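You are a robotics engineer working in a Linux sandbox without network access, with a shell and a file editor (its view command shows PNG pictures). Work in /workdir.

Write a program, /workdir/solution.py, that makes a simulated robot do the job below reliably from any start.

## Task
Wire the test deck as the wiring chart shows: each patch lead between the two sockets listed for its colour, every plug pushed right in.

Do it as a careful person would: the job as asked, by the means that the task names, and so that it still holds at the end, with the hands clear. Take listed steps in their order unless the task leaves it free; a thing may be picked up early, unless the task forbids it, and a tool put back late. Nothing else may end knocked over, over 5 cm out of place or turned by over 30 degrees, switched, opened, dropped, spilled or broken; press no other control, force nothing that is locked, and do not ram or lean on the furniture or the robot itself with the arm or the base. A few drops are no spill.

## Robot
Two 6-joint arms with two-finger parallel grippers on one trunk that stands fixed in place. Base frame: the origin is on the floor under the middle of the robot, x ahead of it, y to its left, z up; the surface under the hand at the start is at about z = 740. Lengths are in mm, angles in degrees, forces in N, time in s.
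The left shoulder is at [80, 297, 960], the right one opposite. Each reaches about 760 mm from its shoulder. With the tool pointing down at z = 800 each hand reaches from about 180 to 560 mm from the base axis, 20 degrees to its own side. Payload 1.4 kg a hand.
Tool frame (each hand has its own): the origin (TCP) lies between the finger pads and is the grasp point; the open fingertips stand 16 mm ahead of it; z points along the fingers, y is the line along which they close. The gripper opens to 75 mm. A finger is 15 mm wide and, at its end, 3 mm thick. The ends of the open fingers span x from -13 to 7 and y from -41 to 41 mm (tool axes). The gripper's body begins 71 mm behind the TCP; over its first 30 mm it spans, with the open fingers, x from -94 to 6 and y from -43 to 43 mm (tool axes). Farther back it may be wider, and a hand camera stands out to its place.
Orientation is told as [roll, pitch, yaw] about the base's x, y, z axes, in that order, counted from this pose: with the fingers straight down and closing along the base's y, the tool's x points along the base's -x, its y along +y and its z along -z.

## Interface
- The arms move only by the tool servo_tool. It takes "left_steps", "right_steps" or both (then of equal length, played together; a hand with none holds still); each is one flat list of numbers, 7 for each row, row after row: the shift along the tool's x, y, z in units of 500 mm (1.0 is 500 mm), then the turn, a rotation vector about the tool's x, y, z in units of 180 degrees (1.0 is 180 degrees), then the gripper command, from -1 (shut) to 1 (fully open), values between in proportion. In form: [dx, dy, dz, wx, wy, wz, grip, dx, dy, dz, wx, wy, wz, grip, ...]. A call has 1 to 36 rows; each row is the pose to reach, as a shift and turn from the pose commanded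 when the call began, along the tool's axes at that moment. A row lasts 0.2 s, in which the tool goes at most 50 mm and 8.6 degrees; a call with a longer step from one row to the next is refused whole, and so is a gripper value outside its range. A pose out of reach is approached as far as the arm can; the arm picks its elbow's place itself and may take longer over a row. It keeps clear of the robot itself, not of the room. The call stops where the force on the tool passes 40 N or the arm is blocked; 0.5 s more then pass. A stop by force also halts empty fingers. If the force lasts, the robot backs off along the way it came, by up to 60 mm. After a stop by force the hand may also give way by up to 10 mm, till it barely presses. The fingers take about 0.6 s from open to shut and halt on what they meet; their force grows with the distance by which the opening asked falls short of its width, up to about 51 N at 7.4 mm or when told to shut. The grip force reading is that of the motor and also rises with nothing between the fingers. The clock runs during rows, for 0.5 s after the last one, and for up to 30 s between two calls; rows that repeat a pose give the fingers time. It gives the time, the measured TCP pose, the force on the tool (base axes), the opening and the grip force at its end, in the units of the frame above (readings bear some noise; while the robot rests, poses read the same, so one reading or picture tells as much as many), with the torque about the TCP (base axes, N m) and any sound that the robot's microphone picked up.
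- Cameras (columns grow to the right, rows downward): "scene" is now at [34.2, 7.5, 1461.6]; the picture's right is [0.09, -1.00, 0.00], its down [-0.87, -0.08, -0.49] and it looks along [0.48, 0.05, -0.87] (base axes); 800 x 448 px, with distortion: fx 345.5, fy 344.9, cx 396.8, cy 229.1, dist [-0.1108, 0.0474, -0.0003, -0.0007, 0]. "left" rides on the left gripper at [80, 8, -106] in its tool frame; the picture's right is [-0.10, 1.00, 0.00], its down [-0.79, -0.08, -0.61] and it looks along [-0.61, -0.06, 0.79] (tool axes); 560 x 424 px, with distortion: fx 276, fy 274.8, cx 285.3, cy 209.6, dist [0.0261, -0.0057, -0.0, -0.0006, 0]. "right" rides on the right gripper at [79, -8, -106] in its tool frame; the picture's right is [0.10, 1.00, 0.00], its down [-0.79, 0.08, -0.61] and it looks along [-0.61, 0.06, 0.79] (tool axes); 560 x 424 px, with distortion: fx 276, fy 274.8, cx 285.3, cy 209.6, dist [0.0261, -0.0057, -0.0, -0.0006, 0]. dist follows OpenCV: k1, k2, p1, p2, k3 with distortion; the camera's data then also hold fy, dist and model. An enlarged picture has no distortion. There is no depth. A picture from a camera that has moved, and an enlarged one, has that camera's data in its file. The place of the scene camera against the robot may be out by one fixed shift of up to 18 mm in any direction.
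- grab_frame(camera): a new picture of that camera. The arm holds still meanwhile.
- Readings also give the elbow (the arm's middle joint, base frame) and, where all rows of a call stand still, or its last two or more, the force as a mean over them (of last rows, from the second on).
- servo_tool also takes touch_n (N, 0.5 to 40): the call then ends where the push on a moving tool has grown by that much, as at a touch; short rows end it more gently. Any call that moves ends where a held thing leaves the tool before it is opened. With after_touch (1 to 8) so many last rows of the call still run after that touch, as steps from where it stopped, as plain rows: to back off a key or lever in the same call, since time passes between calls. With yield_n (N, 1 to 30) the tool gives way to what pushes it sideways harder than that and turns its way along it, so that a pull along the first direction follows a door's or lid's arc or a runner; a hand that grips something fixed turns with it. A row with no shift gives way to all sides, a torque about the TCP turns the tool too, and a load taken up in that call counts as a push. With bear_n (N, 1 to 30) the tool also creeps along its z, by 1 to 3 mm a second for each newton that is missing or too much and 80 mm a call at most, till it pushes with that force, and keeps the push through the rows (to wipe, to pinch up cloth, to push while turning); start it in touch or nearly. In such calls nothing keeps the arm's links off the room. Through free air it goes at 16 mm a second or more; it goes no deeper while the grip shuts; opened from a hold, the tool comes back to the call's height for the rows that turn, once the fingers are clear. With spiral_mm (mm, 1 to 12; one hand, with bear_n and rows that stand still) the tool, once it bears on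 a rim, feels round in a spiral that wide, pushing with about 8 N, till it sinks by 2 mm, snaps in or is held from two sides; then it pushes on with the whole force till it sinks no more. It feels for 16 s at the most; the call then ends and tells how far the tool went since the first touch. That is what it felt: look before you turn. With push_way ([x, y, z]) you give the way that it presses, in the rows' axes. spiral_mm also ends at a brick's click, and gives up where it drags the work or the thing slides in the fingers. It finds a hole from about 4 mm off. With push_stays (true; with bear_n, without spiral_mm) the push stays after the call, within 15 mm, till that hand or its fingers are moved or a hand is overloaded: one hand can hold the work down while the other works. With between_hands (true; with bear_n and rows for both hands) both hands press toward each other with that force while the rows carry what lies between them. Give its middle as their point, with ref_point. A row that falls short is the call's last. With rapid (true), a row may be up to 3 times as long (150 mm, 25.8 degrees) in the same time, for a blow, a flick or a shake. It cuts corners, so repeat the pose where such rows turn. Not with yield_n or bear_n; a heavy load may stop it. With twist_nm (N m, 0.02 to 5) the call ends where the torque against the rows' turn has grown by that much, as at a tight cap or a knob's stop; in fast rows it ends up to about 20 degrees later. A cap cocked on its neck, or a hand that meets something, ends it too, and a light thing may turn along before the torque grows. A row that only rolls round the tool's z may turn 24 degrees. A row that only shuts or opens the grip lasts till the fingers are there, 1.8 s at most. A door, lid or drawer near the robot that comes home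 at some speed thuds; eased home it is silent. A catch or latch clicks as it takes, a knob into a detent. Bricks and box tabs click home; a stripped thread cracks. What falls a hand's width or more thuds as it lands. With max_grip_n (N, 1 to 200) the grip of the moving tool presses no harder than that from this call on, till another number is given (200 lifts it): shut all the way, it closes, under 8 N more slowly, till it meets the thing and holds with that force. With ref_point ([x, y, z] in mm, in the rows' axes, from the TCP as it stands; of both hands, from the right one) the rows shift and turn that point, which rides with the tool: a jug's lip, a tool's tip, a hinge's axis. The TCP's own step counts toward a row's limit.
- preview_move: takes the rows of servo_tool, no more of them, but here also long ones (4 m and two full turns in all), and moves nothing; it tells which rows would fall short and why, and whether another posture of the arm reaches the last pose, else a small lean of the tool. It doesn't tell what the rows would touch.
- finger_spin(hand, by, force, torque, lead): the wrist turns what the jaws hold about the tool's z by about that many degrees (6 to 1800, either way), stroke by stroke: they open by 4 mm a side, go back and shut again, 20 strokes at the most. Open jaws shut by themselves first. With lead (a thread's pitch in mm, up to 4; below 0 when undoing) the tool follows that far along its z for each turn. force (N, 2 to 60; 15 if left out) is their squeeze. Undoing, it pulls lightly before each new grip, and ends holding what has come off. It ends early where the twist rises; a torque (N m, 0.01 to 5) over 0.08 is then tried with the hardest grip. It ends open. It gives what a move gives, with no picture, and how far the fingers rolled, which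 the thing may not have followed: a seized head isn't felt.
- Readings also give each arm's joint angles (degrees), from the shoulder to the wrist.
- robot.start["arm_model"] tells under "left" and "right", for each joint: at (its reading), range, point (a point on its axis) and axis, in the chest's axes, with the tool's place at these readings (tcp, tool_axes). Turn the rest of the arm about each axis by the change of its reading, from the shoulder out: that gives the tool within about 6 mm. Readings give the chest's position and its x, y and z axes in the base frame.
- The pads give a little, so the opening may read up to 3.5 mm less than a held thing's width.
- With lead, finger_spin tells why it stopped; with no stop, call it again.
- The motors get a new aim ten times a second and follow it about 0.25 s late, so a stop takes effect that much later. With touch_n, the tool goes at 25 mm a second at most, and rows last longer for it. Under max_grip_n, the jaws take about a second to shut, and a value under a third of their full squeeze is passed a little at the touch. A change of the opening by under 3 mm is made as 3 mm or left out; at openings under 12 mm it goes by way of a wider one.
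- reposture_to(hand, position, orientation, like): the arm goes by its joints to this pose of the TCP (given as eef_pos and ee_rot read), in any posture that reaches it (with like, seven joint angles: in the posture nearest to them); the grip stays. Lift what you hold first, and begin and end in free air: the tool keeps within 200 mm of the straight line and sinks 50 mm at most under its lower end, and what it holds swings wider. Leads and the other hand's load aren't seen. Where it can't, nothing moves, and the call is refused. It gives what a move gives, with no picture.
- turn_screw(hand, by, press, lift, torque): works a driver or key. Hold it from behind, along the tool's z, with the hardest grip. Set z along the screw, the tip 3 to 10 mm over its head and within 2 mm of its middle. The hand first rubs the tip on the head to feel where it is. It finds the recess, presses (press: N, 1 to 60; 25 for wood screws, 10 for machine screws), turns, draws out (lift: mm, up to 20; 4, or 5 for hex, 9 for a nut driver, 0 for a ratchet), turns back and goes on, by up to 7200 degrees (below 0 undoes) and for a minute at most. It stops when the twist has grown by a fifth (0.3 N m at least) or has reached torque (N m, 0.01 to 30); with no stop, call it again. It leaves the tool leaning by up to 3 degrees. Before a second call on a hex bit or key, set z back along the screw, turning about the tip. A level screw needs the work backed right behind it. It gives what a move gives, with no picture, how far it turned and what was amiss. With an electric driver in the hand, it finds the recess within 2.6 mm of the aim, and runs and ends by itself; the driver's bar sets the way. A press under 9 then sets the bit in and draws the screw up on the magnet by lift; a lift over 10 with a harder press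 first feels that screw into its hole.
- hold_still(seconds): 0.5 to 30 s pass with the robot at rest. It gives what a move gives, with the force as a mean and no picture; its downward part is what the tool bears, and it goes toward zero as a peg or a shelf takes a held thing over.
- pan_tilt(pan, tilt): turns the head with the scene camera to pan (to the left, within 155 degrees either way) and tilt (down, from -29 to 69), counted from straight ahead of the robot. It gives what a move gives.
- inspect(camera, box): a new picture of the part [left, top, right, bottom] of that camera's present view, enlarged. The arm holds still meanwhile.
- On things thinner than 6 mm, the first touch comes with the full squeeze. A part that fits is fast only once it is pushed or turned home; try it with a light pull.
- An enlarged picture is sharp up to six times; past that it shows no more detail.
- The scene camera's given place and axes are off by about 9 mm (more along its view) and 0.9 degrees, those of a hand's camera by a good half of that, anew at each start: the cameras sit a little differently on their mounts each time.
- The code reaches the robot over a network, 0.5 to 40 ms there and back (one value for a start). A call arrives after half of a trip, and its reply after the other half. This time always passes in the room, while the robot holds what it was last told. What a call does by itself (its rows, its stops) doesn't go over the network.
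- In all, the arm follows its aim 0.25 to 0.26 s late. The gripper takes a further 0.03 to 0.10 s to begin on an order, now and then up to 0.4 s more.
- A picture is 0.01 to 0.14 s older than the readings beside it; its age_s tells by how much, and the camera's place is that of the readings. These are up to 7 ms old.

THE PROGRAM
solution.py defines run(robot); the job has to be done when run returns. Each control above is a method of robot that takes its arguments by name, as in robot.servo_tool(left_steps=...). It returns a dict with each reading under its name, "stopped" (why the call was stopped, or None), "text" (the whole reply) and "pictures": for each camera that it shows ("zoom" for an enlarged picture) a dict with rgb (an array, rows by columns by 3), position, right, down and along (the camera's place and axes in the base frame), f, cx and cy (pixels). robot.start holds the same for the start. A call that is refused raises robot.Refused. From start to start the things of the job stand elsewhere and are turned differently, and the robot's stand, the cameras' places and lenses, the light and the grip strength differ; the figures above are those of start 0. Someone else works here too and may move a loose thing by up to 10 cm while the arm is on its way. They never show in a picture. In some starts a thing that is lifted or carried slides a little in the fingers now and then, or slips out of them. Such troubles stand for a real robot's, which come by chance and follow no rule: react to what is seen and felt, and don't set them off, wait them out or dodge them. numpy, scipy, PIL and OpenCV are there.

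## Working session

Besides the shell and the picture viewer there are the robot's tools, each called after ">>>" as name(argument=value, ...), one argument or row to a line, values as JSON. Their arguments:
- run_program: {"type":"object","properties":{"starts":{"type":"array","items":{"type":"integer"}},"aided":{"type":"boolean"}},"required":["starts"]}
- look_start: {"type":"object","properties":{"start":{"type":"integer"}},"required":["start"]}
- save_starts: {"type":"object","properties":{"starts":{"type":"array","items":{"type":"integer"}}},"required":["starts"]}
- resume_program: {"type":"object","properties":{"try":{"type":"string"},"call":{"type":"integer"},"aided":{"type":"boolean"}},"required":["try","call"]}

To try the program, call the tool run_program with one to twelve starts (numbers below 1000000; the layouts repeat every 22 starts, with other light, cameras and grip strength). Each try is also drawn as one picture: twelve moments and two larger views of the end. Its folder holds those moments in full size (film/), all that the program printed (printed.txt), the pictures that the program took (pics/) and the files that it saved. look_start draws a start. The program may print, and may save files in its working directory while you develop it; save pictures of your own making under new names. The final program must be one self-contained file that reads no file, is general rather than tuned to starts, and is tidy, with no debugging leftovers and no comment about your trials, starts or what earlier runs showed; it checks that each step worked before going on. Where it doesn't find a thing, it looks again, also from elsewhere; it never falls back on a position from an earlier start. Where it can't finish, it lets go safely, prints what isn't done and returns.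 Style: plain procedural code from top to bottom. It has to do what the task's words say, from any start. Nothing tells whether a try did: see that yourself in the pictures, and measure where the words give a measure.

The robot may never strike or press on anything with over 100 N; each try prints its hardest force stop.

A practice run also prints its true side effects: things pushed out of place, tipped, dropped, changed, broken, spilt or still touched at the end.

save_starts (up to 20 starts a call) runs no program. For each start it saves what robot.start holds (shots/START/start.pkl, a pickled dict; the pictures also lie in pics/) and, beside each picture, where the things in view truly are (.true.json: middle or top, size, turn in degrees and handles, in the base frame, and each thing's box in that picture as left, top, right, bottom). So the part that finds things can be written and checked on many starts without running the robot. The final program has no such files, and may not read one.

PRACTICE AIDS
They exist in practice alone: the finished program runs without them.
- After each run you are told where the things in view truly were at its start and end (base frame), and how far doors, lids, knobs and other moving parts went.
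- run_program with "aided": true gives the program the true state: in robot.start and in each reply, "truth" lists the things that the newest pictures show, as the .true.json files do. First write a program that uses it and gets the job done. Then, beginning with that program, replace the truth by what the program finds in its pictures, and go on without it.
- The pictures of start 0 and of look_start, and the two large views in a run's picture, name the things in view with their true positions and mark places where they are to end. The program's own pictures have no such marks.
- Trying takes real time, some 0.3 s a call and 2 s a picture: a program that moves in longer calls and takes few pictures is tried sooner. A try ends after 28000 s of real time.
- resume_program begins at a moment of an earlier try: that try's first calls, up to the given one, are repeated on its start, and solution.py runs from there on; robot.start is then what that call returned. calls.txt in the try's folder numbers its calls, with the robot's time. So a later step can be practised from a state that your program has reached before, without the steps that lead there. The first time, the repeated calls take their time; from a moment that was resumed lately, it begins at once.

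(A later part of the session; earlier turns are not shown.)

```bash
cd /workdir; for s in 49 50 64 59 47; do echo == $s; grep -n "ring" runs/032_start$s/log.txt | awk '{printf "%s ", $0; print ""}' | cut -c1-90 | head -40; done; ls runs/032_start49 | grep ring | head -40; cat dev/mont.py; cat dev/p_dbg.py
```

```text
== 49
30:   ring #136 0.04 
255:   ring #728 0.22 
257:   ring #730 0.36 
312:   ring #884 0.82 
323:   ring #905 0.06 
365:   ring #1019 0.31 
377:   ring #1041 0.52 
388:   ring #1062 0.29 
417:   ring #1127 0.49 
430:   ring #1149 0.47 
442:   ring #1171 0.27 
463:   ring #1228 0.55 
476:   ring #1250 0.39 
488:   ring #1272 0.34 
521:   ring #1360 0.57 
532:   ring #1381 0.38 
551:   ring #1415 0.73 
573:   ring #1472 0.42 
584:   ring #1492 0.29 
603:   ring #1526 0.41 
624:   ring #1582 0.45 
635:   ring #1604 0.73 
648:   ring #1627 0.35 
== 50
24:   ring #104 0.04 
231:   ring #680 0.44 
247:   ring #721 0.55 
328:   ring #957 0.93 
339:   ring #977 0.12 
360:   ring #1030 0.97 
371:   ring #1051 0.52 
383:   ring #1074 0.75 
404:   ring #1129 0.96 
415:   ring #1149 0.76 
429:   ring #1174 0.92 
456:   ring #1241 0.95 
468:   ring #1262 0.08 
496:   ring #1333 1.00 
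== 64
30:   ring #136 0.70 
42:   ring #160 0.06 
110:   ring #327 0.90 
120:   ring #348 0.69 
154:   ring #426 0.09 
216:   ring #589 0.07 
308:   ring #841 0.80 
321:   ring #865 0.89 
333:   ring #888 0.59 
355:   ring #945 0.80 
369:   ring #969 0.46 
383:   ring #994 0.83 
417:   ring #1095 0.60 
437:   ring #1144 0.91 
458:   ring #1178 0.15 
483:   ring #1225 0.52 
501:   ring #1258 0.70 
514:   ring #1280 0.05 
555:   ring #1394 0.16 
598:   ring #1517 0.75 
== 59
122:   ring #371 0.09 
216:   ring #670 0.90 
228:   ring #693 1.10 
239:   ring #713 0.78 
260:   ring #775 0.71 
291:   ring #851 0.80 
301:   ring #871 0.92 
312:   ring #893 0.80 
462:   ring #1351 0.12 
== 47
93:   ring #305 0.05 
137:   ring #431 0.46 
323:   ring #952 0.82 
427:   ring #1232 0.72 
439:   ring #1253 0.63 
471:   ring #1337 0.20 
473:   ring #1339 0.76 
486:   ring #1362 0.21 
488:   ring #1364 0.74 
501:   ring #1386 0.72 
ring_0136_purple.jpg
ring_0728_green.jpg
ring_0730_green.jpg
ring_0884_blue.jpg
ring_0905_blue.jpg
ring_1019_black.jpg
ring_1041_black.jpg
ring_1062_black.jpg
ring_1127_black.jpg
ring_1149_black.jpg
ring_1171_black.jpg
ring_1228_black.jpg
ring_1250_black.jpg
ring_1272_black.jpg
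ring_1360_black.jpg
ring_1381_black.jpg
ring_1415_black.jpg
ring_1472_black.jpg
ring_1492_black.jpg
ring_1526_black.jpg
ring_1582_black.jpg
ring_1604_black.jpg
ring_1627_black.jpg
import sys,cv2,numpy as np
d=sys.argv[1]; cols=int(sys.argv[2]); w=int(sys.argv[3]); ims=[]
for n in sys.argv[4:]:
    im=cv2.imread(f'{d}/{n}.png' if not n.endswith('.png') and not n.endswith('.jpg') else (n if n.startswith('/') else f'{d}/{n}'))
    if im is None: print('missing',n); continue
    im=cv2.resize(im,(w,int(im.shape[0]*w/im.shape[1])),interpolation=cv2.INTER_AREA)
    cv2.putText(im,n.split('/')[-1],(4,14),0,.5,(0,255,255),1); ims.append(im)
rows=[]
for i in range(0,len(ims),cols):
    r=ims[i:i+cols]; H=max(x.shape[0] for x in r)
    r=[np.pad(x,((0,H-x.shape[0]),(0,0),(0,0))) for x in r]+[np.zeros((H,w,3),np.uint8)]*(cols-len(r))
    rows.append(np.hstack(r))
cv2.imwrite('/workdir/dev/v.png',np.vstack(rows))


import pickle, time, sys
np.set_printoptions(precision=1, suppress=True, linewidth=250)
LOG = []
def log(*a):
    line = " ".join("%.2f" % x if isinstance(x, (float, np.floating)) else str(x) for x in a).replace("np.float64", "").replace("np.int64", "").replace("array", "")
    with open("log.txt", "a") as f: f.write(line + "\n")
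def tracelog(*a):
    with open("trace.txt", "a") as f: f.write(" ".join(str(x) for x in a) + "\n")
def trace(rows, options):
    r = S.now
    with open("rows.pkl", "ab") as f: pickle.dump((S.robot.n, rows, options, {k: v for k, v in r.items() if k not in ("pictures", "truth")}), f)
    with open("trace.txt", "a") as f:
        for h in rows:
            p, R = pose(h)
            f.write("#%d t%.1f r%.0f %s n%d %s p%s e%s F%s op%.1f gf%.0f %s %s %s\n" % (S.robot.n, r["time_s"], time.time() - S.t0, h[0], len(rows[h]), sys._getframe(3).f_code.co_name, p, Rotation.from_matrix(R @ FINGERS_DOWN).as_euler("xyz", degrees=True),
                    np.array(r[h + "_contact_force"]), r[h + "_opening"], r[h + "_gripper_force"], {k: v for k, v in options.items() if k != "push_way"} or "", (r["stopped"] or "")[:110], (r.get("heard") or "") + "".join(" SHORT " + l[-90:] for l in r["text"].split("\n") if "out of reach" in l)))
class Counted:
    def __init__(s, robot, n=0): s.robot, s.n, s.start, s.Refused = robot, n, robot.start, robot.Refused
    def __getattr__(s, name):
        def call(**kw):
            s.n += 1
            return getattr(s.robot, name)(**kw)
        return call
def dump(name, thing):
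    pickle.dump(thing, open("%s.pkl" % name, "wb"))
def save_state(name):
    dump(name, {**{k: v for k, v in vars(S).items() if k not in ("robot", "now", "failed")}, "failed": [], "n": S.robot.n})
def load_state(robot, path):
    d = pickle.load(open(path, "rb")); vars(S).update(d); S.robot = Counted(robot, d["n"]); S.now = robot.start; S.t0 = time.time()
def true_plugs(colour):
    """truth in my world frame: (body middle, pin direction)"""
    out = []
    for t in getattr(S, "truth", None) or []:
        if t["name"] == colour + " banana plug":
            a, b = np.radians(t.get("yaw", 0) - 90), np.radians(t.get("tilt", 0))
            d = np.array([np.cos(a) * np.sin(b), np.sin(a) * np.sin(b), -np.cos(b)])
            Rb = turn("z", S.base[3])
            out.append((Rb @ (np.array(t["centre"]) - 4 * d - [400, 0, 0]) + [400, 0, 0] + S.base[:3], Rb @ d))
    return out
def held_truth(hand, colour):
    p, R = pose(hand)
    return [(R.T @ (c - p), np.degrees(np.arccos((R.T @ d)[2]))) for c, d in true_plugs(colour) if length(c - p) < 40]
def held_log(hand, views, angle, held, sides=()):
    log("   held prior", angle, "->", held.angle, "centre", held.tip - 29 * held.way, "x", S.fit[0], "score", S.fit[1], "truth", held_truth(hand, S.colour))
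    name = "held_%03d_%s" % (S.robot.n, S.colour)
    dump(name, dict(views=[placed(v, np.zeros(3), np.eye(3), S.errors[hand][12:]) for v in views], prior=angle, truth=held_truth(hand, S.colour), sides=sides, hand=hand))
    for n, v in enumerate(sides): cv2.imwrite(name.replace("held", "side%d" % n) + ".jpg", v["rgb"][:, :, ::-1])
    im = views[1]["rgb"][:, :, ::-1].copy()
    for p in S.fit[2]: cv2.circle(im, tuple(int(round(v)) for v in p), 1, (0, 255, 0), -1)
    cv2.imwrite(name + ".jpg", im)
def held_snap(hand, tag):
    v = tool_view(hand, [200, 92, 380, 227])
    name = "%s_%03d_%s" % (tag, S.robot.n, S.colour)
    dump(name, placed(v, np.zeros(3), np.eye(3), S.errors[hand][12:]))
    cv2.imwrite(name + ".jpg", v["rgb"][:, :, ::-1])
def overview(name):
    v = scene_views(on_deck([[x, y, 0] for x in (-240, 150) for y in (-380, 380)]), 1, 1)[0]
    cv2.imwrite(name + ".jpg", v["rgb"][:, :, ::-1])
def fit_log(tag, view, count, *a):
    log("   " + tag, "#%d" % S.robot.n, *a)
    name = "%s_%04d_%s" % (tag, S.robot.n, S.colour)
    if SAVE: dump(name, {**view, "rgb": cv2.imencode(".jpg", view["rgb"], [1, 97])[1]})
    im = view["rgb"][:, :, ::-1].copy()
    for p in np.vstack(S.dots[-count:]): cv2.circle(im, tuple(int(round(v)) for v in p), 2, (0, 255, 0), -1)
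    cv2.imwrite(name + ".jpg", im)
SAVE = False
```

```bash
cd /workdir; cat dev/p_base.py dev/p_arm.py dev/p_held.py dev/p_run.py
```

```text
"""Wires the test deck with the patch leads as the wiring chart shows.

The plugs lie flat and have to go in upright. So a plug is gripped across its body, the other hand takes its pin and
turns it in that grip till it points down, and it is pushed home. Before the first plug of a lead goes in, the second
one is laid in front of the deck, where a hand can take it.
Lengths are in mm and angles in degrees. A pose is a position and a matrix whose columns are the tool's axes.
"""
from contextlib import suppress
from copy import copy
from functools import lru_cache
from itertools import product
from types import SimpleNamespace

import cv2
import numpy as np
from scipy.ndimage import map_coordinates
from scipy.optimize import least_squares, linear_sum_assignment
from scipy.spatial.transform import Rotation

SIDE = {"left": 1, "right": -1}
OTHER = {"left": "right", "right": "left"}
UP = np.array([0.0, 0.0, 1.0])
FINGERS_DOWN = np.diag([-1.0, 1.0, -1.0])
JOINT_LOW = np.array([-145, -85, 25, -85, 5, -115])
JOINT_HIGH = np.array([170, 115, 172, 85, 175, 115])

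# The deck's frame has its origin on the top between the two rows of sockets, x to the rear and y to the left.
TABLE_Z, DECK_Z = 740.0, 772.0
TABLE_FRONT, DECK_FRONT, DECK_REAR, DECK_HALF = -210.0, -87.0, 124.0, 180.0
SOCKETS = np.array([[50.0 if n < 8 else -50.0, (3.5 - n % 8) * 44, 0] for n in range(16)])

# A plug's measures from the middle of its body.
BODY_RADIUS, BODY_END, PIN_RADIUS, PIN_END = 6.0, 13.0, 2.0, 29.0
PIN_LENGTH = PIN_END - BODY_END

S = SimpleNamespace()


# ---------------------------------------------------------------- geometry

def turn(axis, degrees):
    c, s = np.cos(np.radians(degrees)), np.sin(np.radians(degrees))
    rows = {"x": [[1, 0, 0], [0, c, -s], [0, s, c]], "y": [[c, 0, s], [0, 1, 0], [-s, 0, c]], "z": [[c, -s, 0], [s, c, 0], [0, 0, 1]]}
    return np.array(rows[axis])


def spin(vector):
    return cv2.Rodrigues(np.radians(vector))[0]


def spin_between(start, end):
    """The rotation vector, in the start's axes, that leads from one set of axes to another."""
    return Rotation.from_matrix(start.T @ end).as_rotvec(degrees=True)


def facing(heading, lean=0.0, roll=0.0):
    """Tool axes with the fingers down, then tipped ahead by lean; the camera looks toward heading."""
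    return turn("z", heading) @ turn("y", -lean) @ turn("x", roll) @ FINGERS_DOWN


def bearing(vector):
    return np.degrees(np.arctan2(vector[1], vector[0]))


def length(vector):
    return np.linalg.norm(vector, axis=-1)


def ramp(value, low, high):
    return np.clip((value - low) / (high - low), 0, 1)


def on_deck(points):
    return S.deck_origin + np.asarray(points) @ S.deck_axes.T


def in_deck(points):
    return (points - S.deck_origin) @ S.deck_axes


# ---------------------------------------------------------------- pictures

def as_view(picture):
    axes = np.column_stack([picture["right"], picture["down"], picture["along"]])
    return {"rgb": picture["rgb"], "at": np.array(picture["position"], float), "axes": axes,
            "f": picture["f"], "centre": np.array([picture["cx"], picture["cy"]])}


def project(view, points):
    d = (points - view["at"]) @ view["axes"]
    return view["centre"] + view["f"] * d[..., :2] / np.maximum(d[..., 2:], 1.0)


def onto_level(view, pixels, z):
    xy = (pixels - view["centre"]) / view["f"]
    rays = np.concatenate([xy, np.ones_like(xy[..., :1])], -1) @ view["axes"].T
    return view["at"] + rays * (z - view["at"][2]) / rays[..., 2:]


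def level_grid(x_range, y_range, z, step=1.0):
    """Points of a level plane, laid out as the robot sees them: x falls with the rows and y with the columns."""
    x, y = np.meshgrid(np.arange(x_range[1], x_range[0], -step), np.arange(y_range[1], y_range[0], -step), indexing="ij")
    return np.dstack([x, y, np.full_like(x, z)])


def sample(views, grid):
    """The colours that the views show at the grid's points, and which of the points they show."""
    picture = np.zeros(grid.shape[:2] + (3,), np.float32)
    best = np.zeros(grid.shape[:2], np.float32)
    for view in views:
        u, v = np.moveaxis(project(view, grid).astype(np.float32), -1, 0)
        height, width = view["rgb"].shape[:2]
        inside = np.minimum(np.minimum(u, width - 1 - u), np.minimum(v, height - 1 - v))
        better = inside > best
        picture[better] = cv2.remap(view["rgb"], u, v, cv2.INTER_LINEAR)[better]
        best[better] = inside[better]
    return picture, best > 0


def grey(picture):
    return np.log(picture.astype(np.float32).mean(2) + 12)


def peaks(score, count, apart):
    score, found = score.astype(np.float32), []
    for _ in range(count):
        _, value, _, (col, row) = cv2.minMaxLoc(score)
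        found.append((row, col, value))
        cv2.circle(score, (col, row), apart, -1e6, -1)
    return found


def summit(score):
    """The place of a score's peak, to a fraction of a pixel, and its height; 0 if it lies on the border."""
    row, col, value = peaks(score, 1, 1)[0]
    if not (0 < row < score.shape[0] - 1 and 0 < col < score.shape[1] - 1):
        return np.zeros(2), 0
    lines = score[row - 1:row + 2, col], score[row, col - 1:col + 2]
    return np.array([row, col]) + [(a - c) / (2 * (a - 2 * b + c) - 1e-9) for a, b, c in lines], value


# ---------------------------------------------------------------- the arms

# An arm's errors: 6 joint offsets, 6 sags under the hand's weight, and its camera's shift and turn on the mount.
USUAL_ERRORS = np.array([0] * 6 + [0, 0.2, 0.2, 0.9, 0.35, 0] + [0] * 6)
ERROR_SPREAD = np.array([1.5] * 6 + [0.01, 0.3, 0.3, 0.3, 0.3, 0.1] + [6] * 3 + [0.6] * 3)
# Friction makes each joint trail its command by about this angle, in the way that it last turned.
TRAIL = np.array([0.28, 0.7, 0.55, 0.4, 0.42, 0.37])
# Shaking the joints to and fro in this pattern frees them from their friction and hardly moves the fingertips.
SHAKE = TRAIL * [1, 1, -1, 1, 1, 1]
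# Points of the gripper's outside and, last, the middle of its camera; and how far the hand bulges around each.
HAND = np.array([[x, side * y, z] for side in (-1, 1) for x, y, z in [
    (7, 16, 16), (-6, 16, 16), (7, 20, 0), (-20, 20, 0), (7, 26, -20), (-36, 26, -20), (-60, 34, -50),
    (7, 45, -71), (-45, 45, -71), (-94, 45, -71), (-94, 45, -101), (-90, 45, -170)]] + [[84, 0, -128]])
BULGE = np.append(np.zeros(len(HAND) - 1), 20)
# The robot keeps its hands out of a box with this corner, and this far from the columns under its shoulders.
BODY_CORNER, COLUMN_RADIUS = np.array([160, 439, 872]), 58


class Setback(Exception):
    """A step didn't work; the message tells what."""


def chain(hand, joints):
    """The tool's pose at these joint angles, and the lever of the hand's weight about each joint."""
    side = SIDE[hand]
    links = [([60, 300 * side, 960], "z", -side, 0), ([20, 0, 0], "y", 1, 0), ([0, 0, 264], "y", 1, 90),
             ([245, 0, 60], "y", 1, 90), ([0, 0, -74], "x", side, 90), ([0, 0, 0], "z", side, 0)]
    point, axes, points, hinges = np.zeros(3), np.eye(3), [], []
    for (link, axis, sense, zero), angle in zip(links, joints):
        point = point + axes @ link
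        points.append(point)
        hinges.append(sense * axes[:, "xyz".index(axis)])
        axes = axes @ turn(axis, sense * (angle - zero))
    arms, hinges = point + axes @ [-4, 0, -56] - points, np.array(hinges)
    return point + axes @ [-44, 0, -166.3], axes @ FINGERS_DOWN, (arms[:, 0] * hinges[:, 1] - arms[:, 1] * hinges[:, 0]) / 200


def joints_for(hand, position, axes):
    """The joint angles for a pose, or None if it is out of reach."""
    side, forearm = SIDE[hand], np.hypot(245, 60)
    wrist = position + axes @ [-44, 0, -166.3] - [60, 300 * side, 960]
    m = turn("z", -bearing(wrist)) @ axes @ FINGERS_DOWN
    pitch = np.arctan2(m[0, 2], m[2, 2])
    out, up = length(wrist[:2]) - 20 + 74 * np.sin(pitch), wrist[2] + 74 * np.cos(pitch)
    span = np.hypot(out, up)
    if not 20 < span < 264 + forearm:
        return None
    shoulder = np.pi / 2 - np.arctan2(up, out) - np.arccos((264 ** 2 + span ** 2 - forearm ** 2) / (2 * 264 * span))
    elbow = np.pi - np.arccos((264 ** 2 + forearm ** 2 - span ** 2) / (2 * 264 * forearm)) + np.arctan2(60, 245)
    return np.degrees([-side * np.radians(bearing(wrist)), shoulder, elbow, pitch + np.pi - shoulder - elbow,
                       np.pi / 2 - side * np.arcsin(np.clip(m[1, 2], -1, 1)), side * np.arctan2(m[1, 0], m[1, 1])])


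def true_pose(hand, joints, errors, base):
    position, axes, _ = chain(hand, joints + errors[:6] + errors[6:12] * chain(hand, joints)[2])
    return turn("z", base[3]) @ (position - [400, 0, 0]) + [400, 0, 0] + base[:3], turn("z", base[3]) @ axes


def read_joints(hand, position, axes):
    """What the joints read when the tool truly has this pose, or None if it is out of reach."""
    back, errors = turn("z", -S.base[3]), S.errors[hand]
    joints = joints_for(hand, back @ (position - [400, 0, 0] - S.base[:3]) + [400, 0, 0], back @ axes)
    return None if joints is None else joints - errors[:6] - errors[6:12] * chain(hand, joints)[2]


def room(hand, position, axes):
    """How far the nearest joint stays from its limit in this pose (a stretched elbow counts half), or the hand from the robot's body."""
    joints = read_joints(hand, position, axes)
    if joints is None:
        return -90
    position, axes, _ = chain(hand, joints)
    points = abs(position + HAND @ axes.T)
    box = length(np.maximum(points - BODY_CORNER, 0))
    body = np.minimum(box, length(points[:, :2] - [60, 300]) - COLUMN_RADIUS) - BULGE
    return min(((joints - JOINT_LOW) / [1, 1, 2, 1, 1, 1]).min(), (JOINT_HIGH - joints).min(), body.min())


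def joints_at(hand, goal):
    joints = read_joints(hand, *goal)
    if joints is None:
        raise Setback(f"the {hand} hand can't reach {goal[0].round()}")
    return joints


def joints_now(hand):
    axes = Rotation.from_euler("xyz", S.now[hand + "_ee_rot"], degrees=True).as_matrix() @ FINGERS_DOWN
    return joints_for(hand, np.array(S.now[hand + "_eef_pos"]), axes)


def pose(hand):
    return true_pose(hand, joints_now(hand), S.errors[hand], S.base)


def outward(hand, point):
    return bearing(point - [60, 300 * SIDE[hand], 0])


def play(rows, **options):
    """Sends rows of (shift, turn) for each hand, with the grip that it has been given."""
    steps = {hand + "_steps": [float(x) for shift, angle in own for x in (*shift / 500, *angle / 180, S.opening[hand] / 37.5 - 1)]
             for hand, own in rows.items()}
    try:
        S.now = S.robot.servo_tool(**steps, **options)
    except S.robot.Refused as refusal:
        raise Setback(f"a move was refused: {refusal}") from refusal
    trace(rows, options)  #DBG
    if S.now["stopped"] or "bear_n" in options:
        S.lag.update(dict.fromkeys(rows, np.zeros(6)))


def stay(hand, count, **options):
    play({hand: [(np.zeros(3), np.zeros(3))] * count}, **options)


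def set_grip(hand, opening, **options):
    S.opening[hand] = opening
    stay(hand, 3, **options)


def track_for(hand, waypoints, pace):
    """Poses to command, at most pace mm apart, that lead the trailing joints through the waypoints; and the last joint angles."""
    def near(a, b, step):
        return length(a[0] - b[0]) < step and np.trace(a[1].T @ b[1]) > 1 + 2 * np.cos(np.radians(8.3))

    joints = joints_now(hand)
    track = [chain(hand, joints + S.lag[hand])[:2]]
    for goal in waypoints:
        target = joints_at(hand, goal)
        S.lag[hand] = np.clip(S.lag[hand] + 8 * (target - joints), -TRAIL, TRAIL)
        for count in range(2, 400):
            leg = [chain(hand, between + S.lag[hand])[:2] for between in np.linspace(joints, target, count)]
            if all(near(a, b, pace) for a, b in zip(leg, leg[1:])):
                break
        track, joints = track + (leg[1:] if near(track[-1], leg[1], 49) else leg), target
    return track, joints


def move(paths, pace=45, again=True):
    """Leads each of the hands through its list of poses."""
    tracks = {hand: track_for(hand, waypoints, pace) for hand, waypoints in paths.items()}
    count = max(len(track) for track, _ in tracks.values()) + 1
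    for first in range(0, count - 1, 36):
        rows = {}
        for hand, (track, _) in tracks.items():
            (origin, start), *rest = (track + track[-1:] * count)[first:min(first + 37, count)]
            rows[hand] = [(start.T @ (position - origin), spin_between(start, axes)) for position, axes in rest]
        play(rows)
        if S.now["stopped"]:
            raise Setback("a move was stopped")
    for hand, (_, target) in tracks.items():
        if length(pose(hand)[0] - paths[hand][-1][0]) > 25:
            if not again:
                raise Setback(f"the {hand} hand was held up")
            move({hand: paths[hand][-1:]}, 20, again=False)
            continue
        S.lag[hand] = np.clip(S.lag[hand] + np.clip(target - joints_now(hand), -0.6, 0.6), -TRAIL, TRAIL)
        tracelog("      miss", pose(hand)[0] - paths[hand][-1][0])  #DBG


def shake(hand, poses, sizes):
    """Leads the hand through poses that lie close together, shaking its joints by these multiples of their trail."""
    origin, start, _ = chain(hand, joints_now(hand) + S.lag[hand])
    targets = [joints_at(hand, goal) for goal in poses]
    track = [chain(hand, target + (-1) ** n * size * SHAKE) for n, (target, size) in enumerate(zip(targets, sizes))]
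    play({hand: [(start.T @ (position - origin), spin_between(start, axes)) for position, axes, _ in track]})
    if S.now["stopped"]:
        raise Setback("a move was stopped")
    S.lag[hand] = targets[-1] - joints_now(hand)


def settle(hand, position, axes, within):
    """Shakes the soft arm into the pose, which it has nearly reached."""
    for _ in range(3):
        shake(hand, [(position, axes)] * 10, [0, *np.linspace(2.5, 0.8, 8), 0])
        S.lag[hand], miss = np.zeros(6), length(pose(hand)[0] - position)
        tracelog("      settle", pose(hand)[0] - position)  #DBG
        if miss < within:
            return
    if miss > 5:
        raise Setback(f"something is in the {hand} hand's way")


def placed(view, position, axes, mount):
    """The view, which is given in the tool's frame, for a tool at this pose and a camera this far off its mount."""
    return {**view, "at": position + axes @ (view["at"] + mount[:3]), "axes": axes @ spin(mount[3:]) @ view["axes"]}


def tool_view(hand, box):
    """A new picture of the hand's camera, with the camera's nominal pose in the tool's frame."""
    reply = S.robot.inspect(camera=hand, box=box)
    S.truth = reply.get("truth")  #DBG
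    view = as_view(reply["pictures"]["zoom"])
    position, axes, _ = chain(hand, joints_now(hand))
    S.mount[hand] = {"at": axes.T @ (view["at"] - position), "axes": axes.T @ view["axes"]}
    return {**view, **S.mount[hand]}


def look(hand, box=(0, 0, 560, 424)):
    return placed(tool_view(hand, list(box)), *pose(hand), S.errors[hand][12:])


# ---------------------------------------------------------------- the plug in the hand

# A held plug is told by five measures: how far it lies from the PIVOT across itself, along the tool's y and along
# itself, and by its slant (toward the camera) and skew to the fingers.
PIVOT = np.array([-3, 0, 10.5])
FINGER_EDGES = [([6.5, -14], [6.5, 12]), ([4.5, 16], [-3, 16]), ([-6.5, 14], [-22, -2])]


def fit_edges(view, outline, start, searches):
    """The measures for which an outline best follows the view's edges, and how well it does.

    outline(measures, nudge) gives points for many measures at once; each search gives every measure's step and span.
    """
    smooth = cv2.GaussianBlur(np.sqrt(view["rgb"].astype(np.float32) + 4), (0, 0), 1.5)
    down, right = np.gradient(smooth, axis=(0, 1))
    across = np.array([abs(np.cos(angle) * right + np.sin(angle) * down).max(2) for angle in np.arange(8) * np.pi / 8], np.float32)
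    edges = np.array([cv2.GaussianBlur(edge, (0, 0), 1.5) for edge in np.sqrt(np.clip(across - 0.7 * np.roll(across, 4, 0), 0, 0.4))])

    def strengths(trials):
        pixels = project(view, outline(trials, 0))
        right, down = np.moveaxis(project(view, outline(trials, 0.05)) - pixels, -1, 0)
        directions = np.round(np.arctan2(right, -down) * 8 / np.pi).astype(int) % 8
        return map_coordinates(edges, [directions, pixels[..., 1], pixels[..., 0]], order=1).mean(1)

    for steps, spans in searches:
        trials = start + np.array(list(product(*[np.arange(-span, span + 1e-6, step) for step, span in zip(steps, spans)])))
        strength = np.concatenate([strengths(trials[first:first + 1000]) for first in range(0, len(trials), 1000)])
        start = trials[strength.argmax()]
    S.dots = getattr(S, "dots", [])[-1:] + [project(view, outline(start[None], 0))[0]]  #DBG
    return start, strength.max()


def plug_axes(plugs):
    """The middles of held plugs' front faces and the ways of their pins, in the tool's frame."""
    across, aside, along, slant, skew = np.transpose(plugs)
    sin, cos, skew = np.sin(np.radians(slant)), np.cos(np.radians(slant)), np.radians(skew)
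    fronts = np.stack([across * cos + (BODY_END + along) * sin, aside, (BODY_END + along) * cos - across * sin], -1)
    return PIVOT + fronts, np.stack([sin * np.cos(skew), np.sin(skew), cos * np.cos(skew)], -1)


def fit_plug(view, plug, searches):
    def outline(plugs, nudge):
        fronts, ways = plug_axes(plugs)
        sight = (fronts - view["at"]) / length(fronts - view["at"])[:, None]
        aside = np.cross(ways, sight)
        aside /= length(aside)[:, None]
        points = ([[along + nudge, side * BODY_RADIUS, 0, 0] for along in np.linspace(-9, -1, 6) for side in (-1, 1)]
                  + [[along + nudge, side * PIN_RADIUS, 0, 0] for along in np.linspace(3, 13, 8) for side in (-1, 1)]
                  + [[0, BODY_RADIUS * np.sin(a), BODY_RADIUS * np.cos(a), 0] for a in np.linspace(-1.1, 1.1, 12) + nudge]
                  + [[PIN_LENGTH - 1.8, 1.8 * np.sin(a), 0, 1.8 * np.cos(a)] for a in np.linspace(-1, 1, 7) + nudge])
        return fronts[:, None] + np.array(points) @ np.stack([ways, aside, np.cross(ways, aside), np.cross(sight, aside)], 1)

    return fit_edges(view, outline, plug, searches)


def fit_side(view):
    """From a side view: the held plug, how well it fits, and by how much the camera truly lies off its reckoned place."""
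    def outline(moves, nudge):
        x, z = np.vstack([np.linspace(a, b, 9) + nudge * np.subtract(b, a) / 10 for a, b in FINGER_EDGES]).T
        points = np.column_stack([x, np.full_like(x, 7.5 * np.sign(view["at"][1])), z]) - PIVOT
        turned = Rotation.from_euler("y", moves[:, 2:], degrees=True).as_matrix() @ points.T
        return PIVOT + turned.transpose(0, 2, 1) + moves[:, None, :2] @ [[1, 0, 0], [0, 0, 1]]

    (x, z, angle), fit = fit_edges(view, outline, np.zeros(3), [((0.6, 0.6, 2.5), (13.2, 13.2, 5)), ((0.2, 0.2, 0.5), (0.8, 0.8, 2.5))])
    back = turn("y", -angle)
    view = {**view, "at": PIVOT + back @ (view["at"] - PIVOT - [x, 0, z]), "axes": back @ view["axes"]}
    plug, quality = fit_plug(view, np.array([1.4, 0, 6, 55, 0]), [((0.7, 1, 0.7, 4, 1), (8.4, 0, 12.6, 72, 0)), ((0.2, 1, 0.2, 1, 1), (1, 0, 1, 5, 0))])
    S.fit = x, z, angle, fit  #DBG
    return plug, min(fit, quality), -np.array([x, 0, z])


def see_from_side(holder):
    """Looks at the held plug with the other hand's camera; gives what fit_side gives."""
    helper, (position, axes) = OTHER[holder], pose(holder)
    other, own = pose(helper)
    x, y, z = (own.T @ (position + axes @ (PIVOT + [11, 0, 7]) - other) - S.mount[helper]["at"]) @ S.mount[helper]["axes"]
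    view = look(helper, [int(n) for n in np.tile([285, 210], 2) + 276 / z * np.array([x - 53, y - 40, x + 53, y + 40])])
    view = {**view, "at": axes.T @ (view["at"] - position), "axes": axes.T @ view["axes"]}
    plug, quality, shift = fit_side(view)
    fit_log("side", view, 2, plug[[0, 2, 3]], quality, np.array(S.fit[:3]), S.fit[3])  #DBG
    if quality < 0.3:
        raise Setback("the plug in the hand couldn't be made out")
    return plug, shift


def fingers_view(hand):
    """A close picture of what the hand holds, with its camera's pose in the tool's frame."""
    return placed(tool_view(hand, [200, 92, 380, 227]), np.zeros(3), np.eye(3), S.errors[hand][12:])


def see_from_behind(hand, plug):
    """The held plug, refined by the hand's own camera. This sees no depth, so a small change is taken as square to its sight."""
    view = fingers_view(hand)
    seen, quality = fit_plug(view, plug, [((1, 0.3, 0.4, 1, 2), (0, 1.8, 6, 0, 6)), ((1, 0.1, 0.1, 1, 1), (0, 0.4, 0.5, 0, 2))])
    fit_log("own", view, 1, seen - plug, quality)  #DBG
    sight = np.radians(27 + plug[3])
    seen[[0, 2]] += np.clip(seen[2] - plug[2], -3, 3) * np.cos(sight) * np.array([np.sin(sight), -np.cos(sight)])
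    return seen if quality > 0.3 else plug


def run(robot):
    S.robot, S.now, S.white, S.mount = robot, robot.start, {}, {}
    S.seated, S.unsure, S.failed = set(), set(), []
    S.robot, S.t0 = Counted(robot), time.time()  #DBG
    S.errors, S.base = dict.fromkeys(SIDE, USUAL_ERRORS), np.zeros(4)
    S.opening, S.lag = dict.fromkeys(SIDE, 75), dict.fromkeys(SIDE, np.zeros(6))
    for tilt in (58, 52, 64):
        with suppress(Setback):
            move({hand: [rest_pose(hand)] for hand in SIDE})
            if survey(tilt) and calibrate():
                break
    else:
        print("Nothing is wired: the deck or its chart couldn't be made out.")
        return
    log("calls", S.robot.n, time.time() - S.t0, "deck", S.deck_origin, bearing(S.deck_axes[:, 0]))  #DBG
    for _ in range(3):
        if _: break  #DBG
        colours = [colour for colour in lead_order() if not S.seated >= set(S.wiring[colour])]
        while colours:
            colour = colours[0]
            with suppress(Setback):
                colour = next_lead(colours)
            colours.remove(colour)
            wire(colour)
            with suppress(Setback):
                S.seated -= empty_sockets()
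            overview("o_%04d_%s" % (S.robot.n, colour))  #DBG
    log("END", "calls", S.robot.n, time.time() - S.t0, "missing", sorted(n + 1 for n in set(range(16)) - S.seated))  #DBG
    for colour, sockets in S.wiring.items():
        for socket in set(sockets) - S.seated:
            print(f"Not done: the {colour} lead isn't in socket {socket + 1}.")
```

```bash
cd /workdir; python3 dev/mont.py runs/032_start49 4 400 ring_0136_purple.jpg ring_0728_green.jpg ring_0730_green.jpg ring_0884_blue.jpg ring_0905_blue.jpg ring_1019_black.jpg ring_1041_black.jpg ring_1062_black.jpg ring_1127_black.jpg ring_1149_black.jpg ring_1171_black.jpg ring_1228_black.jpg ring_1250_black.jpg ring_1272_black.jpg ring_1360_black.jpg ring_1381_black.jpg
```

```text
(no output)
```

View /workdir/dev/v.png

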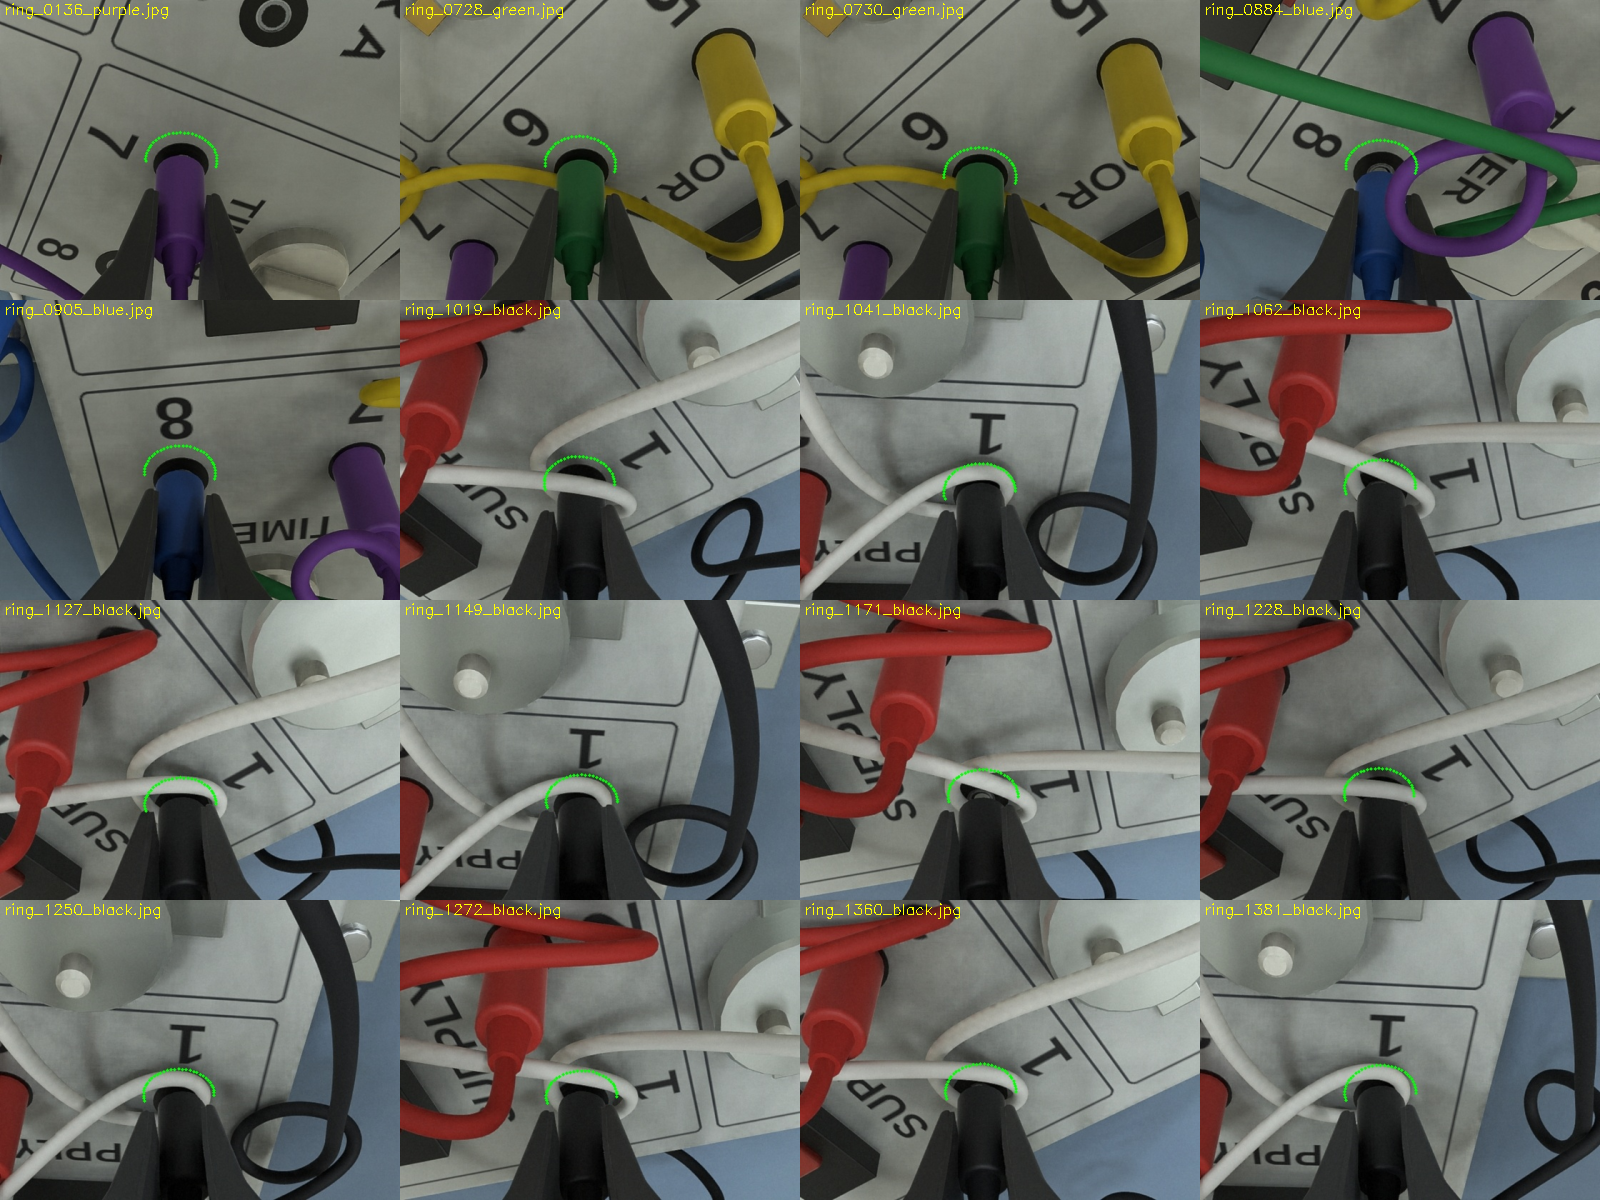

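```bash
cd /workdir; python3 dev/mont.py runs/032_start50 4 400 $(ls runs/032_start50 | grep ring | head -16); cp dev/v.png dev/v1.png;  python3 dev/mont.py runs/032_start64 5 320 $(ls runs/032_start64 | grep ring | head -20); cp dev/v.png dev/v2.png; python3 dev/mont.py runs 5 320 $(cd runs; ls 032_start59/ring* 032_start47/ring*)
```

```text
(no output)
```

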